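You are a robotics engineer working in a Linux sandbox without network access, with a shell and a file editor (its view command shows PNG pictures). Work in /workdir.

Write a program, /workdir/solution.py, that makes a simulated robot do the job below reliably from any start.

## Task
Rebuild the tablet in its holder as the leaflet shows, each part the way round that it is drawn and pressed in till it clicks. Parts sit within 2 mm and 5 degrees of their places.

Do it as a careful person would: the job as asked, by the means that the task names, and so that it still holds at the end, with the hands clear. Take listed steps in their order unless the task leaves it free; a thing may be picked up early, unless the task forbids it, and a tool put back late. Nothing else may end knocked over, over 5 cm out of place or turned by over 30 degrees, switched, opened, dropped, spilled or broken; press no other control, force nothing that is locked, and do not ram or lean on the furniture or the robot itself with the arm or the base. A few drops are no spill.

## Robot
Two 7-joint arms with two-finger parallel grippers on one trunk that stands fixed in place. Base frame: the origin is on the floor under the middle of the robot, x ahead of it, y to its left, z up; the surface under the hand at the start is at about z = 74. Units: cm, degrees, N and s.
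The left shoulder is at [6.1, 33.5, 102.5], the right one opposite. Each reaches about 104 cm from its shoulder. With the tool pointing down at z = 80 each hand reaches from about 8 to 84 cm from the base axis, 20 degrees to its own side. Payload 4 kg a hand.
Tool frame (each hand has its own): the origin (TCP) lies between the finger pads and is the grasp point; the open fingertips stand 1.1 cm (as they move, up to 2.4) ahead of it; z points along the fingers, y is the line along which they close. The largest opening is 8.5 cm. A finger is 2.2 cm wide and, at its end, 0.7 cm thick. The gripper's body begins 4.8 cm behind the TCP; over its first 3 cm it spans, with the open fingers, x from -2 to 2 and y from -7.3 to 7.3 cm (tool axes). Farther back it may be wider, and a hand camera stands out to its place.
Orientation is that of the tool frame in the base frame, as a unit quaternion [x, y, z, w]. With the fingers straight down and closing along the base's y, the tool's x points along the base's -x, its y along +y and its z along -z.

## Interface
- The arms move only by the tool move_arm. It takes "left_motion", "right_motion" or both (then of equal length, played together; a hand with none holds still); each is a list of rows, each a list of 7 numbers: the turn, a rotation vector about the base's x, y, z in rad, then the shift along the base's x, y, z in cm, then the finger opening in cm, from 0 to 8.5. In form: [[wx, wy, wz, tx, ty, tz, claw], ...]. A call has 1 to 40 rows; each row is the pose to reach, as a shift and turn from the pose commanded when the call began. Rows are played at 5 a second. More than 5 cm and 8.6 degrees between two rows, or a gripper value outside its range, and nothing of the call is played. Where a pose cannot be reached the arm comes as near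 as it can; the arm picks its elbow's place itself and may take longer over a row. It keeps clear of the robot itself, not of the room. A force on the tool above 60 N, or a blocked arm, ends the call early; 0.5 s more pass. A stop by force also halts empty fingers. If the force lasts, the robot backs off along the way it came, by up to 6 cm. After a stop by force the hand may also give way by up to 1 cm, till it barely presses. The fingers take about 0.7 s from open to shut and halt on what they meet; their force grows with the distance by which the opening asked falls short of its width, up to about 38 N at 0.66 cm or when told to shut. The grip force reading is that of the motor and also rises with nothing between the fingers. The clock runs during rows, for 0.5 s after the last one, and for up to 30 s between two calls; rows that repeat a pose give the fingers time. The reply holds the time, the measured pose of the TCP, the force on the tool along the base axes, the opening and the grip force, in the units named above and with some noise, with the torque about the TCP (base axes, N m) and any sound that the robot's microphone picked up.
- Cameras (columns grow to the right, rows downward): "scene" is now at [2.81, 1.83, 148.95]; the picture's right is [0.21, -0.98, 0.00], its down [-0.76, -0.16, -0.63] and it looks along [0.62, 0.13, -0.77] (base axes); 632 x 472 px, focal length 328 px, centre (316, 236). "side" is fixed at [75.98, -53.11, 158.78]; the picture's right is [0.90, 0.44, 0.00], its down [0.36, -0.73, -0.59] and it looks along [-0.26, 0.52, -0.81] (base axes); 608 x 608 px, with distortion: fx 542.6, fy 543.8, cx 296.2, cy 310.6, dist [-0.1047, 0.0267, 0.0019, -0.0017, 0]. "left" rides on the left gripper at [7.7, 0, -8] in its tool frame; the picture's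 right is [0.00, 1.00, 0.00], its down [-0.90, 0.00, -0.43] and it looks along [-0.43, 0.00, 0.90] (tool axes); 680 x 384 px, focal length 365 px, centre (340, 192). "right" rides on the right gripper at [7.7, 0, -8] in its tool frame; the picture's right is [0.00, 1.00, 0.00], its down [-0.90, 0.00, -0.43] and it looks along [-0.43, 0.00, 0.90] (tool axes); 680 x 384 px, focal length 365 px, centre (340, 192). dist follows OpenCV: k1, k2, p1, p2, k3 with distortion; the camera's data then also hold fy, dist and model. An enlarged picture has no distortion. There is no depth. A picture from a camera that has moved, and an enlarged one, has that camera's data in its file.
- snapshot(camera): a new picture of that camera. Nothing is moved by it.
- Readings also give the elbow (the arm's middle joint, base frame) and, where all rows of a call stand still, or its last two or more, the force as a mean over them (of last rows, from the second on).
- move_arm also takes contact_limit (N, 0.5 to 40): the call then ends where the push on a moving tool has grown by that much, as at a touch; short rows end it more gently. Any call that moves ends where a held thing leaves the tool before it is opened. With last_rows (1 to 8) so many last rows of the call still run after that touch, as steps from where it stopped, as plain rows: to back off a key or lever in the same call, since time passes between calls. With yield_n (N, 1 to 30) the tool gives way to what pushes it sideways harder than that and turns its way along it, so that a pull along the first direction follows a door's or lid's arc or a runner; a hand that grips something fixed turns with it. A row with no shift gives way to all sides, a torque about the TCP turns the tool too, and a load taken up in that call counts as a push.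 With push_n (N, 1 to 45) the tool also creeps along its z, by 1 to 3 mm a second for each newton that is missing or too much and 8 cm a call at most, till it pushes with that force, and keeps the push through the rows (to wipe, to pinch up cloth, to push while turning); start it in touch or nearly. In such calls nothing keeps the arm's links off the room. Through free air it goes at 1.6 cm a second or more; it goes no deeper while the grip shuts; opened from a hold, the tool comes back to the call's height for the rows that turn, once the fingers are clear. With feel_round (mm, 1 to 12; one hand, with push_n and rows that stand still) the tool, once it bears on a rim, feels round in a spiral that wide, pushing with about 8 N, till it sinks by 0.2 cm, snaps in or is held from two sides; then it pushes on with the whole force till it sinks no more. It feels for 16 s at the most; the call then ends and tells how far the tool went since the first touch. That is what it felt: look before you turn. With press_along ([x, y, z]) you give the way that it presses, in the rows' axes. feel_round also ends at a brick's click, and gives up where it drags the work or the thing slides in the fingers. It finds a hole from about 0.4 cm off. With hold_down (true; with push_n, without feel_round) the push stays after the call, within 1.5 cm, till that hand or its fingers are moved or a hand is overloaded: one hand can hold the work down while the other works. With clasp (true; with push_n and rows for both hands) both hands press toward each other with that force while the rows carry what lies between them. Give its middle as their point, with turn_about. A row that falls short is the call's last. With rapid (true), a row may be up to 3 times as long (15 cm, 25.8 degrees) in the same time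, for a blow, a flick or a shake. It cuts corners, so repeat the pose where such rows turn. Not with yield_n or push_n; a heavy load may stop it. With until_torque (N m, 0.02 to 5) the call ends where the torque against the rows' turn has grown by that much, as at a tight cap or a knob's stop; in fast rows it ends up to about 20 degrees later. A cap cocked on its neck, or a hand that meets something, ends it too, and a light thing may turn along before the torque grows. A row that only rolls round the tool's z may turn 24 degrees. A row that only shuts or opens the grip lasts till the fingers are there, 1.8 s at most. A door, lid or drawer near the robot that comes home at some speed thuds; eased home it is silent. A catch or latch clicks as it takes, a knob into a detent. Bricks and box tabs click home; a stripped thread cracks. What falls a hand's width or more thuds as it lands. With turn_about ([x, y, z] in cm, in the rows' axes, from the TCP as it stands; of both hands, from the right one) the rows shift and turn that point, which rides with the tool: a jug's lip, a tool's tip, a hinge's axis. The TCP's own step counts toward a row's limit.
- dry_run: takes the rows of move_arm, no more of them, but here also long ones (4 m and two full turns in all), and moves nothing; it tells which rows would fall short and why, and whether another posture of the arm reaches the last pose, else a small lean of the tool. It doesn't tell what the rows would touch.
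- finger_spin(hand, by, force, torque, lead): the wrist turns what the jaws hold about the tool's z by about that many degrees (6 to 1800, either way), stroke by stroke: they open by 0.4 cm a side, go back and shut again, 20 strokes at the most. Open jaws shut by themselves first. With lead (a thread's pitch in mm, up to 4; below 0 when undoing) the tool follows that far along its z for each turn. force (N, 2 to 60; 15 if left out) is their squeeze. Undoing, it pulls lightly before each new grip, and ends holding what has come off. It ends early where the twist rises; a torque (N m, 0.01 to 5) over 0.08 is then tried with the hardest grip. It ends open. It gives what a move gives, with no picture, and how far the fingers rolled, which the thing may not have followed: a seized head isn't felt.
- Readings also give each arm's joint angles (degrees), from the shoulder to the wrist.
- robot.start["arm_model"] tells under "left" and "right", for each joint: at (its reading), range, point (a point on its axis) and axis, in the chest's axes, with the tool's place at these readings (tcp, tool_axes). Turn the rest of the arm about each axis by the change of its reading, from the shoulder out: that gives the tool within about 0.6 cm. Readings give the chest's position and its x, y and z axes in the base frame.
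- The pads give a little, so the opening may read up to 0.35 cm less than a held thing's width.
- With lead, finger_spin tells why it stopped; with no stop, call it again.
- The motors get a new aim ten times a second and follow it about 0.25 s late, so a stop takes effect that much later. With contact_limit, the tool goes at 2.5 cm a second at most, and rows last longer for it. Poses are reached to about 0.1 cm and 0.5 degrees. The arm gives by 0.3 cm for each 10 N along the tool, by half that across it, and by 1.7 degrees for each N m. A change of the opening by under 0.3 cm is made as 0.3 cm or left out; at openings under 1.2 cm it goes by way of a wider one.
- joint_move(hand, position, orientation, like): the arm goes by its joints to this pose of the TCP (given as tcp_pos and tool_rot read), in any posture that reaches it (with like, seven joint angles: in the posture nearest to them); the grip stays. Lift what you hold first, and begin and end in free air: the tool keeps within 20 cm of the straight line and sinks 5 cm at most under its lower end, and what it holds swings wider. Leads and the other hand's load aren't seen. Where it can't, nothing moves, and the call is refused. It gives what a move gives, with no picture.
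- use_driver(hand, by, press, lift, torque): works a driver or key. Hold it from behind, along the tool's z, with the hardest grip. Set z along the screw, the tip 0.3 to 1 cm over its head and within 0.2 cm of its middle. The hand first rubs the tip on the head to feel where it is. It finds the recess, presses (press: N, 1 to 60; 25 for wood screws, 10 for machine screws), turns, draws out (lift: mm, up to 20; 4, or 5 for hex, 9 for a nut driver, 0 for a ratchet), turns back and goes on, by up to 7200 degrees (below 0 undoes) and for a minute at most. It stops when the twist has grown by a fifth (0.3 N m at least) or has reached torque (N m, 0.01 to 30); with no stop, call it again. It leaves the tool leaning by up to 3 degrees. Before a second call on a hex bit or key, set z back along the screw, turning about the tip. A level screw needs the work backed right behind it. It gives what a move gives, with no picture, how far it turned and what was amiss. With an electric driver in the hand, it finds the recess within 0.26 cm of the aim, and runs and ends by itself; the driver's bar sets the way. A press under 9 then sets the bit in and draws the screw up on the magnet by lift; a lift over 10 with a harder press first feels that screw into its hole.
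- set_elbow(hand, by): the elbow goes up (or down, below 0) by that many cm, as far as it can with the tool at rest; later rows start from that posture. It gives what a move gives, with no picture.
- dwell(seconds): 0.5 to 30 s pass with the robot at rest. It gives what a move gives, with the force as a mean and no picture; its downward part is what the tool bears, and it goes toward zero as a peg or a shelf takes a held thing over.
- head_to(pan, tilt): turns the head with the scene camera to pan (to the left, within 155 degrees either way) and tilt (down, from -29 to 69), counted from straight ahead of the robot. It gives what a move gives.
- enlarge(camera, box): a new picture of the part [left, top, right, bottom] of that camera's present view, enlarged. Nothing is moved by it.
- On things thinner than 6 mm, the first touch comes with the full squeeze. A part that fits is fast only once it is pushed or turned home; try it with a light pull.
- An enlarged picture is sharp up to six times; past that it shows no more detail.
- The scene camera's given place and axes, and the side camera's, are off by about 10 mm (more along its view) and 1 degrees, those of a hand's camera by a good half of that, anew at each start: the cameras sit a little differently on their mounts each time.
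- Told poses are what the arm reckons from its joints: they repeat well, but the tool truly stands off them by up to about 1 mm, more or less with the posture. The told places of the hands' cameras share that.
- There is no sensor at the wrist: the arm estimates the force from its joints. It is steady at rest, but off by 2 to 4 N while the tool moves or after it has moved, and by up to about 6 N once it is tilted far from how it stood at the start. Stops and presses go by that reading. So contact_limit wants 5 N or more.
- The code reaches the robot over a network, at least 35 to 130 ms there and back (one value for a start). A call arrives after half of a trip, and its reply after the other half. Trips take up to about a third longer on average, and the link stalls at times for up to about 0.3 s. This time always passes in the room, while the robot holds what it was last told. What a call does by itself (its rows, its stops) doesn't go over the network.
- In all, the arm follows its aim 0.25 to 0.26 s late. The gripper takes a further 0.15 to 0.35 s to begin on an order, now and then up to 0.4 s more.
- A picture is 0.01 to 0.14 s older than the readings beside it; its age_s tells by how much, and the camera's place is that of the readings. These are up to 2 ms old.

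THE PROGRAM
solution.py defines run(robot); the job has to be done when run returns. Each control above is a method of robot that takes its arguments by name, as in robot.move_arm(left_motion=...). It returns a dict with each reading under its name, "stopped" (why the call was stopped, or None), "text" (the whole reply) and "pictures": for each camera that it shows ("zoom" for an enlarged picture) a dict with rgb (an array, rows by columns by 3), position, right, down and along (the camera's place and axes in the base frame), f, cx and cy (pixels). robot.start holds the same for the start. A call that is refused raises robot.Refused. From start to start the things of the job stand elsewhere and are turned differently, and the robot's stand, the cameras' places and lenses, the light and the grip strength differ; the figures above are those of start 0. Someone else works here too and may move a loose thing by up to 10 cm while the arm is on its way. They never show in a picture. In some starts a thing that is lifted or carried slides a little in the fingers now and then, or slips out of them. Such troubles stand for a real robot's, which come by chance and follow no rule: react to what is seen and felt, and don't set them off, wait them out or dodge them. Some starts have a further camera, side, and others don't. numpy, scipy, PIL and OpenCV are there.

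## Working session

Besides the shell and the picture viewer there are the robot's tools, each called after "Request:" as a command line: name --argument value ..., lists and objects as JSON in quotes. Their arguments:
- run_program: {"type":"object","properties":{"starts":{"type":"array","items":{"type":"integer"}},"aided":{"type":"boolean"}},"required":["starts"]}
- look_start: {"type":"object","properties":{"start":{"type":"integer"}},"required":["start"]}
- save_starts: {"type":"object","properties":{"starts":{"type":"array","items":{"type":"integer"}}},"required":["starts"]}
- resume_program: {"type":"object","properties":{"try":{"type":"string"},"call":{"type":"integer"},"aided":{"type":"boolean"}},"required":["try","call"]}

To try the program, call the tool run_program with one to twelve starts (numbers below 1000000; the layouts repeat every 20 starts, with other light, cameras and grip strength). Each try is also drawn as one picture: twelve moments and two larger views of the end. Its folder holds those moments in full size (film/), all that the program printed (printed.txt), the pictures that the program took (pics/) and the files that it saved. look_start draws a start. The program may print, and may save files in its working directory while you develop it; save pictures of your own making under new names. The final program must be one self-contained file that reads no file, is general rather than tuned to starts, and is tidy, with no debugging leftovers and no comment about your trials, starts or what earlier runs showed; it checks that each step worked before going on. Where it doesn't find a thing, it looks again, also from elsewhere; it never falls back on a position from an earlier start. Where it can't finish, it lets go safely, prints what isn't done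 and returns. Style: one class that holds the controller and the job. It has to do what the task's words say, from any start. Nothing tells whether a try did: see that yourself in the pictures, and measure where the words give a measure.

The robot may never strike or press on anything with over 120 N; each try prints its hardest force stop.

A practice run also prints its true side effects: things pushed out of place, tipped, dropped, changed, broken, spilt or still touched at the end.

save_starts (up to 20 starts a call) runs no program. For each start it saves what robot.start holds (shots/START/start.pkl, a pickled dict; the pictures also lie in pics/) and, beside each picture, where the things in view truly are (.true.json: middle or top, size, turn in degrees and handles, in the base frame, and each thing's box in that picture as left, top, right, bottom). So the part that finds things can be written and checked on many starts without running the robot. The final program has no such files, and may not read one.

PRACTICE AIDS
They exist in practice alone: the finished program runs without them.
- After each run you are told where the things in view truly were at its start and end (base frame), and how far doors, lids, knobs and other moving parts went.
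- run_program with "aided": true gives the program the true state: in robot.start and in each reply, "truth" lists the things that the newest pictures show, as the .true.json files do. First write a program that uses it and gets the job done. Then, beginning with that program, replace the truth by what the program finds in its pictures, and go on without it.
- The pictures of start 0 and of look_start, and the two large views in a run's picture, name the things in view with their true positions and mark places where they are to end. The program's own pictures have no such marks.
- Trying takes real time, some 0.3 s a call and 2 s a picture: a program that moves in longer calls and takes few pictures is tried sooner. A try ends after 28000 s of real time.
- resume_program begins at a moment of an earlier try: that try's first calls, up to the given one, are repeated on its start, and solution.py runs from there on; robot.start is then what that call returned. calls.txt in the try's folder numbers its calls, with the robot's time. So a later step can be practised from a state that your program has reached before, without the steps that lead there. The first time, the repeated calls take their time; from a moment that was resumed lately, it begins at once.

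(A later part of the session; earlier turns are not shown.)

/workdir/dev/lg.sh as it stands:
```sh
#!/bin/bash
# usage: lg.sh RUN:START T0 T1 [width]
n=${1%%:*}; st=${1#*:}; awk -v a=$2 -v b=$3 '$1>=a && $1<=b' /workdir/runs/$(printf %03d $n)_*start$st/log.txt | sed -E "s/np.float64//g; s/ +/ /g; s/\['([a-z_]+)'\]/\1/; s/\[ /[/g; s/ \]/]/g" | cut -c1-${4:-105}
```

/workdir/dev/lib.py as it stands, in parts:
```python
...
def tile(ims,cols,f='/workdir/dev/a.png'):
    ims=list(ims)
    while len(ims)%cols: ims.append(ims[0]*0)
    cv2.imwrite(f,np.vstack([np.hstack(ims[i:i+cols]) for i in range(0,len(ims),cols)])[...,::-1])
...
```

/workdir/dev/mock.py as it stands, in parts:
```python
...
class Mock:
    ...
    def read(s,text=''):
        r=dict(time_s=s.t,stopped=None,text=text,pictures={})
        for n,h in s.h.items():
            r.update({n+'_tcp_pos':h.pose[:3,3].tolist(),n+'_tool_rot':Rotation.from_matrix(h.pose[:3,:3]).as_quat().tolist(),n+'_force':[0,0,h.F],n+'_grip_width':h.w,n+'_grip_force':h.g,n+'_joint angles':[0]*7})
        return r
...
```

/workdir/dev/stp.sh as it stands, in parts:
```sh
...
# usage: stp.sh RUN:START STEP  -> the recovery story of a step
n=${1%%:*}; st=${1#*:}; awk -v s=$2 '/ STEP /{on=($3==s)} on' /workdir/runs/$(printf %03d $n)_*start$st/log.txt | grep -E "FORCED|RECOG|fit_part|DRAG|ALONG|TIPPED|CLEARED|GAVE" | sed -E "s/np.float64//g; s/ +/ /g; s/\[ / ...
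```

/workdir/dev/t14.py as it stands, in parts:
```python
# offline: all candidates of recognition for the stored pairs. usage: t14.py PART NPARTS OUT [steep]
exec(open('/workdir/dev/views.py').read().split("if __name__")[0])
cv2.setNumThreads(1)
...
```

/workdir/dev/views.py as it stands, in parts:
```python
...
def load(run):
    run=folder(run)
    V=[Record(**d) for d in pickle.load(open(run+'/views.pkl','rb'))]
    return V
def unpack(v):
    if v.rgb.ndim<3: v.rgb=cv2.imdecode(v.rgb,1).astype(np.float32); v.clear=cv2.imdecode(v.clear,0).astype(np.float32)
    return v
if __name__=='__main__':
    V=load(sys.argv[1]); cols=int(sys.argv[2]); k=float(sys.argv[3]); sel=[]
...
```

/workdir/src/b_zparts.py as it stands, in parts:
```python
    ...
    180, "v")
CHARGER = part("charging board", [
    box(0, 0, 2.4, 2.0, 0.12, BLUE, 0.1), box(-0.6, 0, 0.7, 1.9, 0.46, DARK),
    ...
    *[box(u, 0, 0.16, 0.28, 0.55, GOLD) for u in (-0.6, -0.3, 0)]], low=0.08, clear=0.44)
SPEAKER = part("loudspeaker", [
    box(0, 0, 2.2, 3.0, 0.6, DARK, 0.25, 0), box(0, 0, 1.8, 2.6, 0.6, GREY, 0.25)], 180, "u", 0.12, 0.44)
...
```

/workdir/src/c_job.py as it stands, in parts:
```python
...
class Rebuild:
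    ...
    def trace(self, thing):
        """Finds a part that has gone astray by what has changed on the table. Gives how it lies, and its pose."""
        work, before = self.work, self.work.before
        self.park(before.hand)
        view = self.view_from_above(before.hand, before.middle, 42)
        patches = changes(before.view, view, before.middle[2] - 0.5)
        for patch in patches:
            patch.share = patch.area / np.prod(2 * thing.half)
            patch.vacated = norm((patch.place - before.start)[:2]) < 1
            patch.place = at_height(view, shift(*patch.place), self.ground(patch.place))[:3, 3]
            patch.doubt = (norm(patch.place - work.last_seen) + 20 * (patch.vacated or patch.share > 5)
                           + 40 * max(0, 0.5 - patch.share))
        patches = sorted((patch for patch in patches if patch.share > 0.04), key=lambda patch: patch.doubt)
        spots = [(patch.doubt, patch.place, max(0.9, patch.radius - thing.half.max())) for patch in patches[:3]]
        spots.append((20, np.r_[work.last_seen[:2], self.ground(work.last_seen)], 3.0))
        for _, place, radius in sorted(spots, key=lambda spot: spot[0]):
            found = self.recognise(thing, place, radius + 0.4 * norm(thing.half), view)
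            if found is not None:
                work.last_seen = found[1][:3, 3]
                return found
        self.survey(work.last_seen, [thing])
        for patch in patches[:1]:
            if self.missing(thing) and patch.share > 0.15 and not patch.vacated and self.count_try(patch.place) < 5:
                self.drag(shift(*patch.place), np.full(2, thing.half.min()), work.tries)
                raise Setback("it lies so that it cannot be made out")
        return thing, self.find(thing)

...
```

```bash
cd /workdir && python3 - <<'E'
exec(open('dev/views.py').read().replace("if __name__=='__main__':","if 0:"))
ims=[]
for r,name,ts in (('43:166','charging',(2130,2438)),('43:178','reader',None),('43:178','loudspeaker',None)):
    V=load(r); S=[v for v in V if 'recognise' in v.tag and name in v.tag]
    sel=[[v for v in S if v.t<=t+1][-2] for t in ts] if ts else [S[0],S[-2]]
    for v in sel:
        im=cv2.resize(unpack(v).rgb.astype(np.uint8),None,fx=.7,fy=.7); cv2.putText(im,'%s %d'%(r,v.t),(3,14),0,0.5,(255,255,0),1); ims.append(im)
tile([ims[i] for i in (0,2,4,1,3,5)],3)
E
```

```text
(no output)
```

View /workdir/dev/a.png

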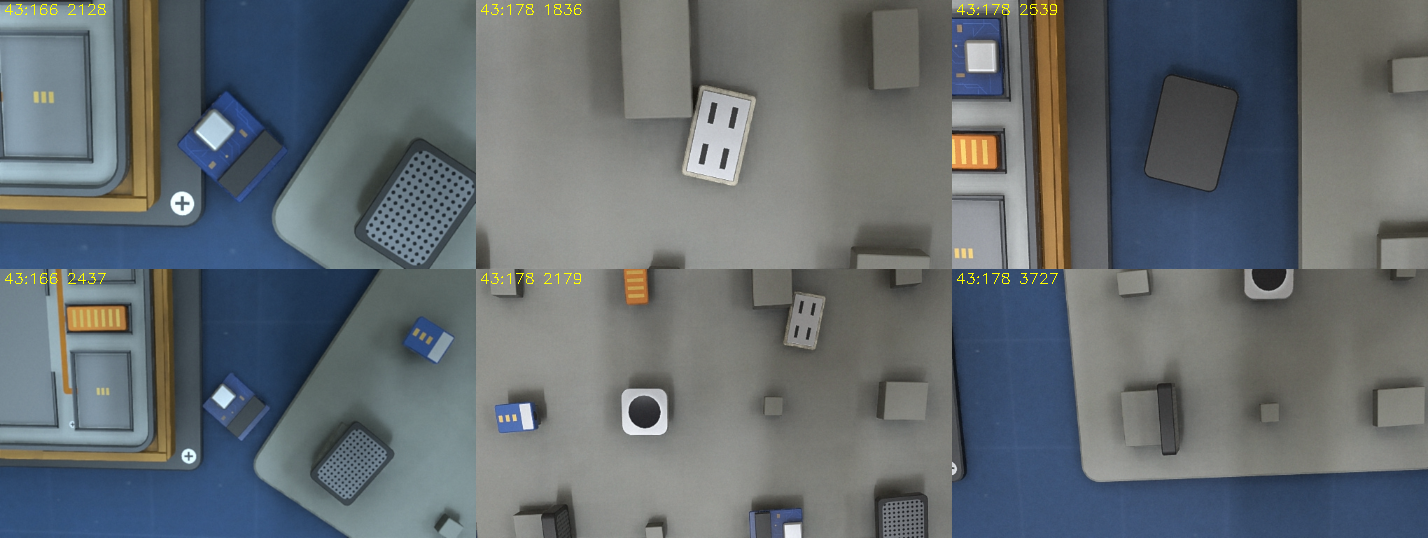

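```bash
cd /workdir && dev/lg.sh 43:178 1837 1925 150 | grep -v -E "park|view_from|recognise|lie |changes|release|lift" | sed -E 's/stopped: stopped in row/row/; s/the force on the tool changed.*/touch/' | head -34; dev/lg.sh 43:178 1938 2030 150 | grep -E "GRIPS|PLAN|feel|draw" | head -24
```

```text
1837.5 RECOGNISE [65.21 -32.75 74.39] ('UP', array([65.27, -32.87, 74.42, 0. , 0. , -13.05])) truth [([65.3, -32.7, 74.8], -13.0, 0)]
1837.5 GRIPS 0 ['u+0.0', 'u-0.8', 'u+0.8', 'v-0.8', 'v+0.0', 'v+0.8'] half
1849.1 RELAY [-4. -12. -1.95 0. -0. -0.]
1849.1 PLAN card reader ('right', 'cost 3.2', 'w', (2.2300000000332143), 'post', array([0. , -0. , 0. , -180.35]))
1849.1 PLAN card reader ('right', 'cost 1.8', 'w', (2.2300000000332143), 'post', array([0. , -0. , 0. , -110.35]))
1849.1 PLAN card reader ('right', 'cost 4.8', 'w', (2.2300000000332143), 'post', array([0. , -0. , 0. , -70.35]))
1852.7 approach r err [-0.03 0.02 -0.07] F [1. 0.9 -0.9] w 3.08 0.0 q [-15 56 -32 71 30 62 58]
1855.8 !! play the right arm row 12 (right hand): touch
1855.8 feel r err [0. 0. 0.] F [1.3 1.6 -1.9] w 3.08 0.0 q [-15 58 -31 72 31 58 57]
1855.8 !! fit_part there is no room for the fingers
1870.1 RECOGNISE [65.17 -32.66 74.39] ('UP', array([65.27, -32.9 , 74.68, -0. , 0. , -13.09])) truth [([65.3, -32.7, 74.8], -13.0, 0)]
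1870.1 GRIPS 1 ['u-0.8', 'u+0.0', 'u+0.8', 'v+0.0', 'v-0.8', 'v+0.8'] half
1881.3 RELAY [-4. -12. -1.95 0. -0. -0.]
1881.3 PLAN card reader ('right', 'cost 3.2', 'w', (2.2300000000122733), 'post', array([0. , -0. , 0. , -180.35]))
1881.3 PLAN card reader ('right', 'cost 1.8', 'w', (2.2300000000122733), 'post', array([0. , -0. , 0. , -110.35]))
1881.3 PLAN card reader ('right', 'cost 4.8', 'w', (2.2300000000122733), 'post', array([0. , -0. , 0. , -70.35]))
1884.9 approach r err [-0.04 -0.02 -0.04] F [2.3 0.2 -0.9] w 3.0 0.0 q [-16 56 -35 70 32 63 56]
1888.1 !! play the right arm row 13 (right hand): touch
1888.1 feel r err [0. 0. 0.] F [2.3 0.5 -1.5] w 3.0 0.0 q [-16 58 -33 72 33 59 55]
1888.1 !! fit_part there is no room for the fingers
1902.7 RECOGNISE [64.9 -32.73 74.39] ('UP', array([65.26, -32.88, 74.63, -0. , 0. , -13.08])) truth [([65.3, -32.7, 74.8], -13.0, 0)]
1902.7 GRIPS 2 ['u-0.8', 'u+0.0', 'u+0.8', 'v-0.8', 'v+0.0', 'v+0.8'] half
1913.2 draw r err [0.02 0.06 -0.04] F [1.2 0.9 -0.3] w 0.0 48.1 q [-6 51 -12 72 12 58 -8]
1917.0 feel r err [0.03 -0.02 0.29] F [0.7 1.9 4.4] w 0.0 50.7 q [-6 54 -12 74 12 53 -8]
1918.0 draw r err [0.05 -0.02 0.43] F [0.8 2.4 6.6] w 0.0 50.5 q [-6 54 -12 74 12 53 -8]
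1921.3 draw r err [0.36 0.02 0.39] F [6.8 2.1 3.1] w 0.0 47.7 q [-6 51 -12 81 12 48 -9]
1922.9 DRAW [-2.6 0.] 0.5
1922.9 DRAG [65.26 -32.88 75.03] 0
1922.9 !! fit_part it had to be drawn clear
1938.5 GRIPS 3 ['u-0.8', 'u+0.0', 'v-0.8', 'u+0.8', 'v+0.0', 'v+0.8'] half
1950.5 PLAN card reader ('right', 'cost 4.6', 'w', (1.4300000000004425), 'post', array([0. , -0. , 0. , -90.35]))
1950.5 PLAN card reader ('right', 'cost 1.2', 'w', (1.4300000000004425), 'post', array([0. , -0. , 0. , -200.35]))
1950.5 PLAN card reader ('right', 'cost 3.7', 'w', (1.4300000000004425), 'post', array([0. , -0. , 0. , 19.65]))
1957.0 feel r err [0. 0. 0.] F [2.1 0.9 -0.3] w 2.24 0.1 q [-5 53 -10 75 11 53 -19]
1972.3 GRIPS 4 ['u-0.8', 'u+0.0', 'u+0.8', 'v-0.8', 'v+0.0', 'v+0.8'] half
1984.1 PLAN card reader ('right', 'cost 4.6', 'w', (1.4300000000024378), 'post', array([0. , -0. , 0. , -90.35]))
1984.1 PLAN card reader ('right', 'cost 1.2', 'w', (1.4300000000024378), 'post', array([0. , -0. , 0. , -200.35]))
1984.1 PLAN card reader ('right', 'cost 3.7', 'w', (1.4300000000024378), 'post', array([0. , -0. , 0. , 19.65]))
1990.7 feel r err [0. 0. 0.] F [1.6 0.7 -0.4] w 2.28 0.1 q [-5 53 -10 74 11 53 -19]
2005.9 GRIPS 5 ['u-0.8', 'u+0.0', 'u+0.8', 'v-0.8', 'v+0.0', 'v+0.8'] half
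2017.2 draw r err [-0.01 -0.04 0.02] F [2.9 0.6 -0.6] w 0.0 49.3 q [-4 54 -12 66 11 61 -9]
2020.3 feel r err [0. 0. 0.] F [0.9 1.8 1.4] w 0.0 48.5 q [-4 56 -11 68 11 57 -9]
2021.5 draw r err [0.08 0. 0.4] F [-1.1 1.8 6.7] w 0.0 50.5 q [-4 56 -11 68 11 57 -9]
2025.4 draw r err [0.02 0.03 0.] F [1.9 1.8 -0.3] w 0.0 48.8 q [-8 52 -11 78 11 51 -7]
2026.9 !! fit_part it had to be drawn clear
```

```bash
cd /workdir && ls; wc -l src/*.py
```

```text
backups
dev
pics
runs
shots
solution.py
src
start0
   81 src/a_models.py
  319 src/b_vision.py
  132 src/b_zparts.py
 1005 src/c_job.py
 1537 total
```

```bash
cd /workdir && sed -n 1,420p src/c_job.py
```

```text
# ---------------------------------------------------------------- the robot

DOWN = turn(y=180)
SIDEWAYS = turn(x=-90) @ turn(z=180)  # the fingers point along v and close upright
SHOULDER, WRIST = np.array([6.1, 33.5, 102.5]), 31.0
EASY_REACH, FULL_REACH = 72.0, 73.35   # from the shoulder to the wrist
HOME_JOINTS = [-30, 20, -25, 105, 12, 58, 70]
CORNER = 1.08                          # from a fingertip's middle to its corners
HOVER, CARRY = 4.5, 1.6                # heights for looking and for carrying
CAMERA_OVER, CAMERA_UNDER = 62, -52    # the steepest leans that keep a hand off the table
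ATTEMPTS = 24


def tip(width):
    """How far the fingertips stand ahead of the TCP at an opening."""
    return 2.4 - 5.715 + np.sqrt(5.715 ** 2 - ((width - 1.4) / 2) ** 2)


def tips_at(lean, width, offset):
    """A leaning tool pose with the fingertips' lowest corner at the origin's height, `offset` beside it."""
    side = 1 if lean >= 0 else -1
    return shift(side * offset) @ turn(y=lean) @ DOWN @ shift(side * CORNER, 0, -tip(width))


def lowest(tool, width):
    """The height of the fingertips' lowest point."""
    corners = [(x * CORNER, y * (width / 2 + 0.3), tip(width)) for x in (-1, 1) for y in (-1, 1)]
    return carry_points(tool, corners)[:, 2].min()


def grip_on(thing, axis, flip, lean, low, roll=0):
    """The tool's pose, in a part's frame, for gripping it across an axis, and the part's width there."""
    width, slope = 2 * thing.half["uv".index(axis)], np.tan(np.radians(max(abs(lean), 1)))
    pose = turn(z=flip + 90 * (axis == "u")) @ shift(z=low - width / 2 * np.sin(np.radians(abs(roll)))) @ turn(x=roll)
    return pose @ tips_at(lean, width, min(CORNER, 0.15 * (1 / slope - slope))), width


def cost_of(*plans):
    return sum(np.inf if plan is None else plan.cost for plan in plans)


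class Setback(Exception):
    """A step went wrong; it may be tried again."""


class Impasse(Setback):
    """A step went wrong, and trying on would do harm."""


class Rebuild:
    """The controller of both arms, and the job."""

    def __init__(self, robot):
        self.robot, self.reply = robot, robot.dwell(seconds=0.5)
        self.hands = [self.new_hand("left", 1), self.new_hand("right", -1)]
        self.poses = {}        # the tablet, and the parts that are in it
        self.loose = {thing.name: [] for thing in KINDS}  # where the other parts were seen lying
        self.holder = None     # the tablet's pose at the start
        self.done = []         # the steps that are finished
        self.clicks = 0        # parts heard to click in, less those heard to pop out
        self.work = self.new_work()

    @staticmethod
    def new_work():
        """What is known about the step in hand."""
        return Record(last_seen=None,      # where its part was lost sight of
                      before=None,         # the table as it looked before that part was touched
                      astray=np.zeros(3),  # where the part lay when it was last found again
                      tries=0,             # how often it has been found there
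                      stuck=False,         # whether drawing it into its place has failed
                      popped=False,        # whether any part has popped out
                      doubted=False)       # whether it has clicked but was then not seen in its place

    def new_hand(self, name, side):
        hand = Record(name=name, side=side, shoulder=SHOULDER * [1, side, 1], claw=8.5, eye=np.eye(4),
                      floor=76.0, parked=False, held=None)
        hand.aim, hand.plain = self.tool(hand), self.robot.snapshot(camera=name)["pictures"][name]
        hand.mount = inverse(hand.aim) @ self.told_camera(hand.plain)
        return hand

    # ------------------------------------------------------------ moving

    def tool(self, hand):
        pose = shift(*self.reply[hand.name + "_tcp_pos"])
        pose[:3, :3] = Rotation.from_quat(self.reply[hand.name + "_tool_rot"]).as_matrix()
        return pose

    def width(self, hand):
        return self.reply[hand.name + "_grip_width"]

    def force(self, hand):
        return np.array(self.reply[hand.name + "_force"])

    def holds(self, hand):
        return self.reply[hand.name + "_grip_force"] > 4 and self.width(hand) > hand.claw + 0.1

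    @staticmethod
    def posture(hand, pose):
        """A tool pose as position, swing from straight down and spin, and the spin as the wrist has it."""
        axis = np.cross([0, 0, -1], pose[:3, 2])
        swing = axis * np.degrees(np.arccos(np.clip(-pose[2, 2], -1, 1))) / max(norm(axis), 1e-9)
        arm = pose[:3, 3] - WRIST * pose[:3, 2] - hand.shoulder
        bearing = np.degrees(np.arctan2(arm[1], arm[0]))
        wrist = (hand.side * (yaw_of(turn(*-swing) @ pose @ DOWN) - bearing) + 25) % 360 - 25
        return np.r_[pose[:3, 3], swing, bearing + hand.side * wrist], wrist

    @staticmethod
    def stretch(hand, pose):
        return norm(pose[:3, 3] - WRIST * pose[:3, 2] - hand.shoulder)

    def reaches(self, hand, pose, reach=EASY_REACH):
        return self.stretch(hand, pose) <= reach and 5 <= self.posture(hand, pose)[1] <= 305

    def listen(self, reply):
        for line in reply["text"].splitlines():
            if line.startswith("heard"):
                self.clicks += line.count("snap") - line.count("pop")
                self.work.popped |= "pop" in line
        return reply

    def play(self, hand, rows, **options):
        """Plays (pose, opening) rows. The pose last commanded is kept in hand.aim."""
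        hand.parked = False
        for first in range(0, len(rows), 40):
            motion = [[*Rotation.from_matrix((pose @ inverse(hand.aim))[:3, :3]).as_rotvec().tolist(),
                       *(pose[:3, 3] - hand.aim[:3, 3]).tolist(), float(np.clip(claw, 0, 8.5))]
                      for pose, claw in rows[first:first + 40]]
            self.reply = self.listen(self.robot.move_arm(**{hand.name + "_motion": motion}, **options))
            hand.aim, hand.claw = rows[first:first + 40][-1]
            miss = to_vector(inverse(hand.aim) @ self.tool(hand))
            astray = (norm(miss[:3]) > 1 or norm(miss[3:]) > 3) and norm(self.force(hand)) < 4
            if self.reply["stopped"] or astray or "short" in self.reply["text"]:
                hand.aim = self.tool(hand)
                raise Setback(f"the {hand.name} arm stopped: {self.reply['stopped'] or 'out of reach'}")

    def path(self, hand, start, *targets, pace=4.0, claw=None):
        """Rows that lead straight from a pose through the targets."""
        rows, here = [], self.posture(hand, start)[0]
        for target in targets:
            way = self.posture(hand, target)[0] - here
            count = int(max(norm(way[:3]) / pace, np.hypot(norm(way[3:6]), way[6]) / 7.5)) + 1
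            for k in range(1, count + 1):
                at = here + way * k / count
                rows.append((from_vector(at[:6]) @ turn(z=at[6]) @ DOWN, hand.claw if claw is None else claw))
            here = here + way
        return rows

    def move(self, hand, *targets, pace=4.0, claw=None, rest=1, **options):
        rows = self.path(hand, hand.aim, *targets, pace=pace, claw=claw)
        self.play(hand, rows + rows[-1:] * rest, **options)

    def feel(self, hand, target, limit=7):
        """Moves gently to a pose or till the hand meets something. Gives whether it got there."""
        with suppress(Setback):
            self.move(hand, target, pace=0.35, contact_limit=limit)
            return True
        return False

    def travel(self, hand, target, claw=None):
        """Takes an empty hand to a pose: up first, across, then down."""
        for other in self.hands:
            if other is not hand and other.held is None:
                self.park(other)
        if np.allclose(hand.aim, target, atol=0.003) and claw in (None, hand.claw):
            return
        safe = hand.floor + HOVER + 2
        up, down = ([shift(z=safe - pose[2, 3]) @ pose] if pose[2, 3] < safe - 1 else [] for pose in (hand.aim, target))
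        rows = self.path(hand, hand.aim, *up) + self.path(hand, *(up or [hand.aim]), *down, target, claw=claw)
        self.play(hand, rows + rows[-1:])

    def lift(self, hand):
        """Raises an empty hand from what it touches, gently at first; a stop on the way does not end that."""
        start = shift(z=max(0, self.tool(hand)[2, 3] - hand.aim[2, 3])) @ hand.aim
        for _ in range(3):
            with suppress(Setback):
                rows = self.path(hand, hand.aim, shift(z=0.8) @ start, pace=0.4)
                rows += self.path(hand, shift(z=0.8) @ start, shift(z=HOVER) @ start)
                return self.play(hand, rows + rows[-1:])

    def park(self, hand):
        """Takes a hand up and aside, into a posture with room for its wrist either way."""
        if hand.parked:
            return
        home = shift(40, 44 * hand.side, 102) @ turn(z=90 * hand.side) @ DOWN
        if hand.aim[2, 3] < 96:
            aside = shift(48, 28 * hand.side, 100) @ shift(*-hand.aim[:3, 3]) @ hand.aim
            with suppress(Setback):
                self.move(hand, shift(z=3) @ hand.aim, home if hand.aim[2, 2] < -0.8 else aside)
        self.reply = self.listen(self.robot.joint_move(
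            hand=hand.name, position=home[:3, 3].tolist(), like=HOME_JOINTS,
            orientation=Rotation.from_matrix(home[:3, :3]).as_quat().tolist()))
        hand.aim, hand.parked = home, True

    def leaned(self, hand, pose, pivot, least=0):
        """The pose, tipped about a point towards the shoulder just so far that the arm reaches it."""
        away = np.r_[pivot[:2] - hand.shoulder[:2], 0]
        axis = np.cross(away, [0, 0, 1]) / norm(away)
        for angle in range(least, 62, 2):
            tipped = shift(*pivot) @ turn(*axis * angle) @ shift(*-pivot) @ pose
            if self.reaches(hand, tipped):
                return tipped
        raise Setback("a place is out of reach")

    def nearer_hand(self, place):
        return min(self.hands, key=lambda hand: norm(place - hand.shoulder))

    # ------------------------------------------------------------ looking

    @staticmethod
    def told_camera(picture):
        pose = shift(*picture["position"])
        axes = np.array([picture["right"], picture["down"], picture["along"]]).T
        pose[:3, :3] = Rotation.from_matrix(axes).as_matrix()
        return pose

    def look(self, hand, thing=None, pose=None, margin=0.6):
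        """A picture from a hand's camera, enlarged on a thing if one is given, with the fingers masked."""
        if thing is None:
            picture = self.listen(self.robot.snapshot(camera=hand.name))["pictures"][hand.name]
        else:
            plain = hand.plain
            size = np.array(plain["rgb"].shape[1::-1], float)
            whole = Record(pose=self.tool(hand) @ hand.mount @ hand.eye, f=plain["f"], centre=size / 2)
            pixels = np.clip(project(whole, carry_points(pose, corners_of(thing, margin))), 0, size)
            half = size / 2 * np.clip(max(np.ptp(pixels, axis=0) / size), 1 / 6, 1)
            middle = np.clip((pixels.min(0) + pixels.max(0)) / 2, half, size - half)
            frame = np.r_[middle - half, middle + half].tolist()
            picture = self.listen(self.robot.enlarge(camera=hand.name, box=frame))["pictures"]["zoom"]
        tool = self.told_camera(picture) @ inverse(hand.mount)
        tool[:3, 3] = self.reply[hand.name + "_tcp_pos"]
        view = Record(rgb=np.asarray(picture["rgb"], np.float32), tool=tool, pose=tool @ hand.mount @ hand.eye,
                      f=picture["f"], centre=np.array([picture["cx"], picture["cy"]]))
        view.clear = np.pad(np.ones(np.subtract(view.rgb.shape[:2], 8), np.float32), 4)
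        gap = max(self.width(hand), 0) / 2
        for side in (-1, 1):
            hide(view, tool, [(x * wide, side * y, tip(2 * gap) + 0.1 - back) for x in (-1, 1)
                              for back, wide, thick in ((0, 1.2, 0.9), (3.7, 1.3, 1.7), (7.0, 1.5, 3.0))
                              for y in (gap - 0.05, gap + thick)])
        return view

    def above(self, hand, place, distance, spin=180, lean=0):
        """A tool pose with the camera over a place."""
        camera = hand.mount @ hand.eye
        pose = (shift(*place) @ turn(z=hand.side * spin) @ DOWN
                @ shift(*-camera[:3, 3] + distance * np.array([0.25, 0, -0.97])))
        return self.leaned(hand, pose, place, lean)

    def beside(self, hand, over):
        """A second stand for a camera, a little way from a tool pose."""
        ways = [np.r_[(over[:3, :3] @ way)[:2], 0] for way in ((-6, 0, 0), (1, -6, 0), (1, 6, 0))]
        return min((shift(*way) @ over for way in ways if norm(way) > 4),
                   key=lambda stand: abs(self.stretch(hand, stand) - 50))

    def view_from_above(self, hand, place, distance, spin=180, lean=0):
        """Brings a hand's camera over a place, and takes a picture."""
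        self.travel(hand, self.above(hand, place, distance, spin, lean), claw=8.5)
        return self.look(hand)

    # ------------------------------------------------------------ the tablet and the cameras

    def find_tablet(self):
        for place in np.array([(60, 6, 76), (60, 24, 76), (60, -16, 76), (46, 4, 76)], float):
            view = self.view_from_above(self.nearer_hand(place), place, 36)
            score, pose = search([view], TABLET.shapes, place, 22)[0]
            if score > 0.4:
                self.poses[TABLET.name] = pose
                return
        raise Setback("the tablet is not to be seen")

    def calibrate(self, hand):
        """Finds how a hand's camera really sits, from views of the empty tablet and a touch of its floor."""
        sightings, tablet = [], self.poses[TABLET.name]
        for spin, lean in ((180, 0), (250, 0), (180, 24), (100, 0), (30, 0)):
            view = self.view_from_above(hand, tablet[:3, 3], 22, spin, lean)
            guess = search([view], TABLET.shapes, tablet[:3, 3], 4)[0][1]
            pose, match = best_of(fit([view], TABLET.edges, at_height(view, guess, height), 0.5, [1, 1, 1, 1, 1, 2])
                                  for height in guess[2, 3] + np.arange(-2, 2.1, 0.5))
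            if match > 0.5:
                sightings.append((view.tool @ hand.mount, inverse(view.pose) @ pose))
                tablet = self.solve_eye(hand, sightings, tablet)
        if len(sightings) < 3:
            raise Setback("the tablet's marks are not to be seen")
        touch = self.pressing_pose(hand, tablet @ shift(-3.1 * hand.side, -2.5), 0.5)
        self.travel(hand, shift(z=1) @ touch, claw=0.5)
        self.move(hand, shift(z=-0.6) @ touch, pace=0.25)
        felt = tablet[2, 3] + self.tool(hand)[2, 3] - touch[2, 3]
        if felt - tablet[2, 3] < -0.45:
            felt = None
        self.move(hand, shift(z=HOVER) @ touch)
        self.poses[TABLET.name] = self.holder = self.solve_eye(hand, sightings, tablet, felt)
        hand.floor = self.holder[2, 3]

    @staticmethod
    def solve_eye(hand, sightings, tablet, floor=None):
        def misfit(values):
            eye, pose = from_vector(values[:6]), shift(*values[6:9]) @ turn(z=values[9])
            errors = [to_vector(inverse(pose) @ told @ eye @ seen) / [0.04, 0.04, 0.05, 0.2, 0.2, 0.07]
                      for told, seen in sightings]
            return np.r_[np.ravel(errors), values[:6], 0 if floor is None else (values[8] - floor) / 0.01]

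        values = least_squares(misfit, np.r_[to_vector(hand.eye), tablet[:3, 3], yaw_of(tablet)], loss="soft_l1").x
        hand.eye = from_vector(values[:6])
        return shift(*values[6:9]) @ turn(z=values[9])

    def refresh(self, hand, base, thing=None, pose=None):
        """Notes where a base is, as this hand sees it in its present posture, past a part at a pose."""
        edges, known = base.edges, self.poses[base.name]
        if base is BOARD:  # the shields hide too much of it
            inside = inverse(self.poses[TABLET.name]) @ known
            self.poses[base.name] = self.refresh(hand, TABLET, thing, pose) @ inside
            return self.poses[base.name]
        for other, into, seat in self.done:
            if into is base:
                edges = edges[outside(other.shapes[0], edges[:, :2] - seat[:2, 3]) > 0.1]
        view = self.look(hand, base, known)
        if thing is not None:
            hide(view, pose, corners_of(thing, 0.15))
        known = levelled(known, hand.floor + (STEPS[-3][2][2, 3] if base is COVER else 0))
        seen, match = best_of(fit([view], edges, known, reach, [0.3, 0.3, 0.04, 0, 0, 0.3]) for reach in (0.25, 0.8))
        if match > 0.5:
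            self.poses[base.name] = seen
        return self.poses[base.name]

    # ------------------------------------------------------------ finding parts

    def missing(self, thing):
        needed = sum(step[0] is thing for step in STEPS[len(self.done):])
        return needed - len(self.loose[thing.name])

    def as_drawn(self, thing, pose):
        """Of the poses in which a part looks the same, the first from the way it is drawn."""
        turned, slack = yaw_of(pose) - yaw_of(self.poses[TABLET.name]), min(thing.span, 90) / 2
        return pose @ turn(z=(turned + slack) % thing.span - slack - turned)

    def in_tablet(self, place, margin=0.0):
        return covers(TABLET, self.poses[TABLET.name], place, margin)

    def loose_near(self, place, margin):
        """The loose parts that are known to lie within a margin of a place, with their poses."""
        return [(thing, pose) for thing in KINDS for pose in self.loose[thing.name]
                if covers(thing, pose, place, margin)]

    def occupied(self, place):
        return self.in_tablet(place, 0.5) or bool(self.loose_near(place, 0.1))

    def shows_other(self, view, place):
        """Whether another loose part, perhaps shifted a little, is what a picture shows at a place."""
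        for other, known in self.loose_near(place, 2):
            guess = search([view], other.shapes, known[:3, 3], 2, other.span)[0][1]
            pose, match = fit([view], other.edges, guess, 0.4, [1, 1, 0, 0, 0, 5])
            if match > 0.75 and covers(other, pose, place, 0.1):
                return True
        return False

    def survey(self, place, things):
        """Looks round a place for things, and notes where they lie."""
        hand = self.nearer_hand(np.r_[place[:2], 76])
        place = np.r_[place[:2], hand.floor + (STAND if things == [COVER] else PEDESTAL)]
        wide = self.view_from_above(hand, place, 36 if things[0].half.max() > 3 else 32)
        for thing in things:
            for score, guess in search([wide], thing.shapes, place, 18, thing.span)[:4]:
                if score < 0.15 or not self.missing(thing):
                    break
                if self.occupied(guess[:3, 3]):
                    continue
                view = self.look(hand, thing, guess, 1.0)
                fits = [fit([view], thing.edges, at_height(view, guess, height), 0.8, [1, 1, 0.1, 0, 0, 8])
                        for height in (place[2], hand.floor + (MAT + TABLE) / 2 - thing.foot)]
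                pose, match = max(fits, key=lambda entry: entry[1] + 0.12 * (entry is fits[0]))
                if match > thing.likeness:
                    self.loose[thing.name].append(self.as_drawn(thing, pose))

    def survey_table(self):
        tablet = self.poses[TABLET.name]
        things = [thing for thing in KINDS if thing is not COVER]
        for place, large in (((27, -1, 0), False), ((-27, 2, 0), True)):
            self.survey(carry_points(tablet, place), [t for t in things if (t.half.max() > 3) == large])
        turns = [yaw_of(pose) for thing in (SPEAKER, CHARGER, SOCKET) for pose in self.loose[thing.name]]
        if turns:  # the motor shows no way round, so it is taken to lie as its neighbours do
            self.loose[MOTOR.name] = [shift(*pose[:3, 3]) @ turn(z=np.median(turns)) for pose in self.loose[MOTOR.name]]

    def find(self, thing):
        """Where a part of this kind lies face up; looks for it if that is not known."""
        side = -1 if thing.half.max() > 3 else 1
        places = [(28, 20), (34, 10), (28, 30)] if thing is COVER else []
        places += [(side * u, v) for u, v in ((27, -1), (34, 7), (34, -10), (18, -12), (18, 4), (0, -4), (0, -18),
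                                              (46, -4), (-22, -4))]
        for u, v in places:
            if self.loose[thing.name]:
                break
            self.survey(carry_points(self.poses[TABLET.name], (u, v, 0)), [thing])
        if not self.loose[thing.name]:
            raise Setback("it is not to be seen")
        self.work.last_seen = self.loose[thing.name][-1][:3, 3]
        return self.loose[thing.name].pop()

    def overview(self, start, end):
        """Takes a picture of the way from one place to another, to tell later what has changed there."""
        hand = self.nearer_hand(start)
        middle = np.r_[(start + end)[:2] / 2 - (3, 0), hand.floor]
        middle[0] = max(middle[0], start[0] - 6.5, end[0] - 6.5)  # the picture ends 12 cm beyond this place
        self.park(hand)  # coming from there, the arm casts the same shadow each time
        self.work.before = Record(hand=hand, middle=middle, start=start, view=self.view_from_above(hand, middle, 42))

    def trace(self, thing):
        """Finds a part that has gone astray by what has changed on the table. Gives how it lies, and its pose."""
        work, before = self.work, self.work.before
        self.park(before.hand)
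        view = self.view_from_above(before.hand, before.middle, 42)
        patches = changes(before.view, view, before.middle[2] - 0.5)
        for patch in patches:
            patch.share = patch.area / np.prod(2 * thing.half)
            patch.vacated = norm((patch.place - before.start)[:2]) < 1
            patch.place = at_height(view, shift(*patch.place), self.ground(patch.place))[:3, 3]
            patch.doubt = (norm(patch.place - work.last_seen) + 20 * (patch.vacated or patch.share > 5)
                           + 40 * max(0, 0.5 - patch.share))
        patches = sorted((patch for patch in patches if patch.share > 0.04), key=lambda patch: patch.doubt)
        spots = [(patch.doubt, patch.place, max(0.9, patch.radius - thing.half.max())) for patch in patches[:3]]
```

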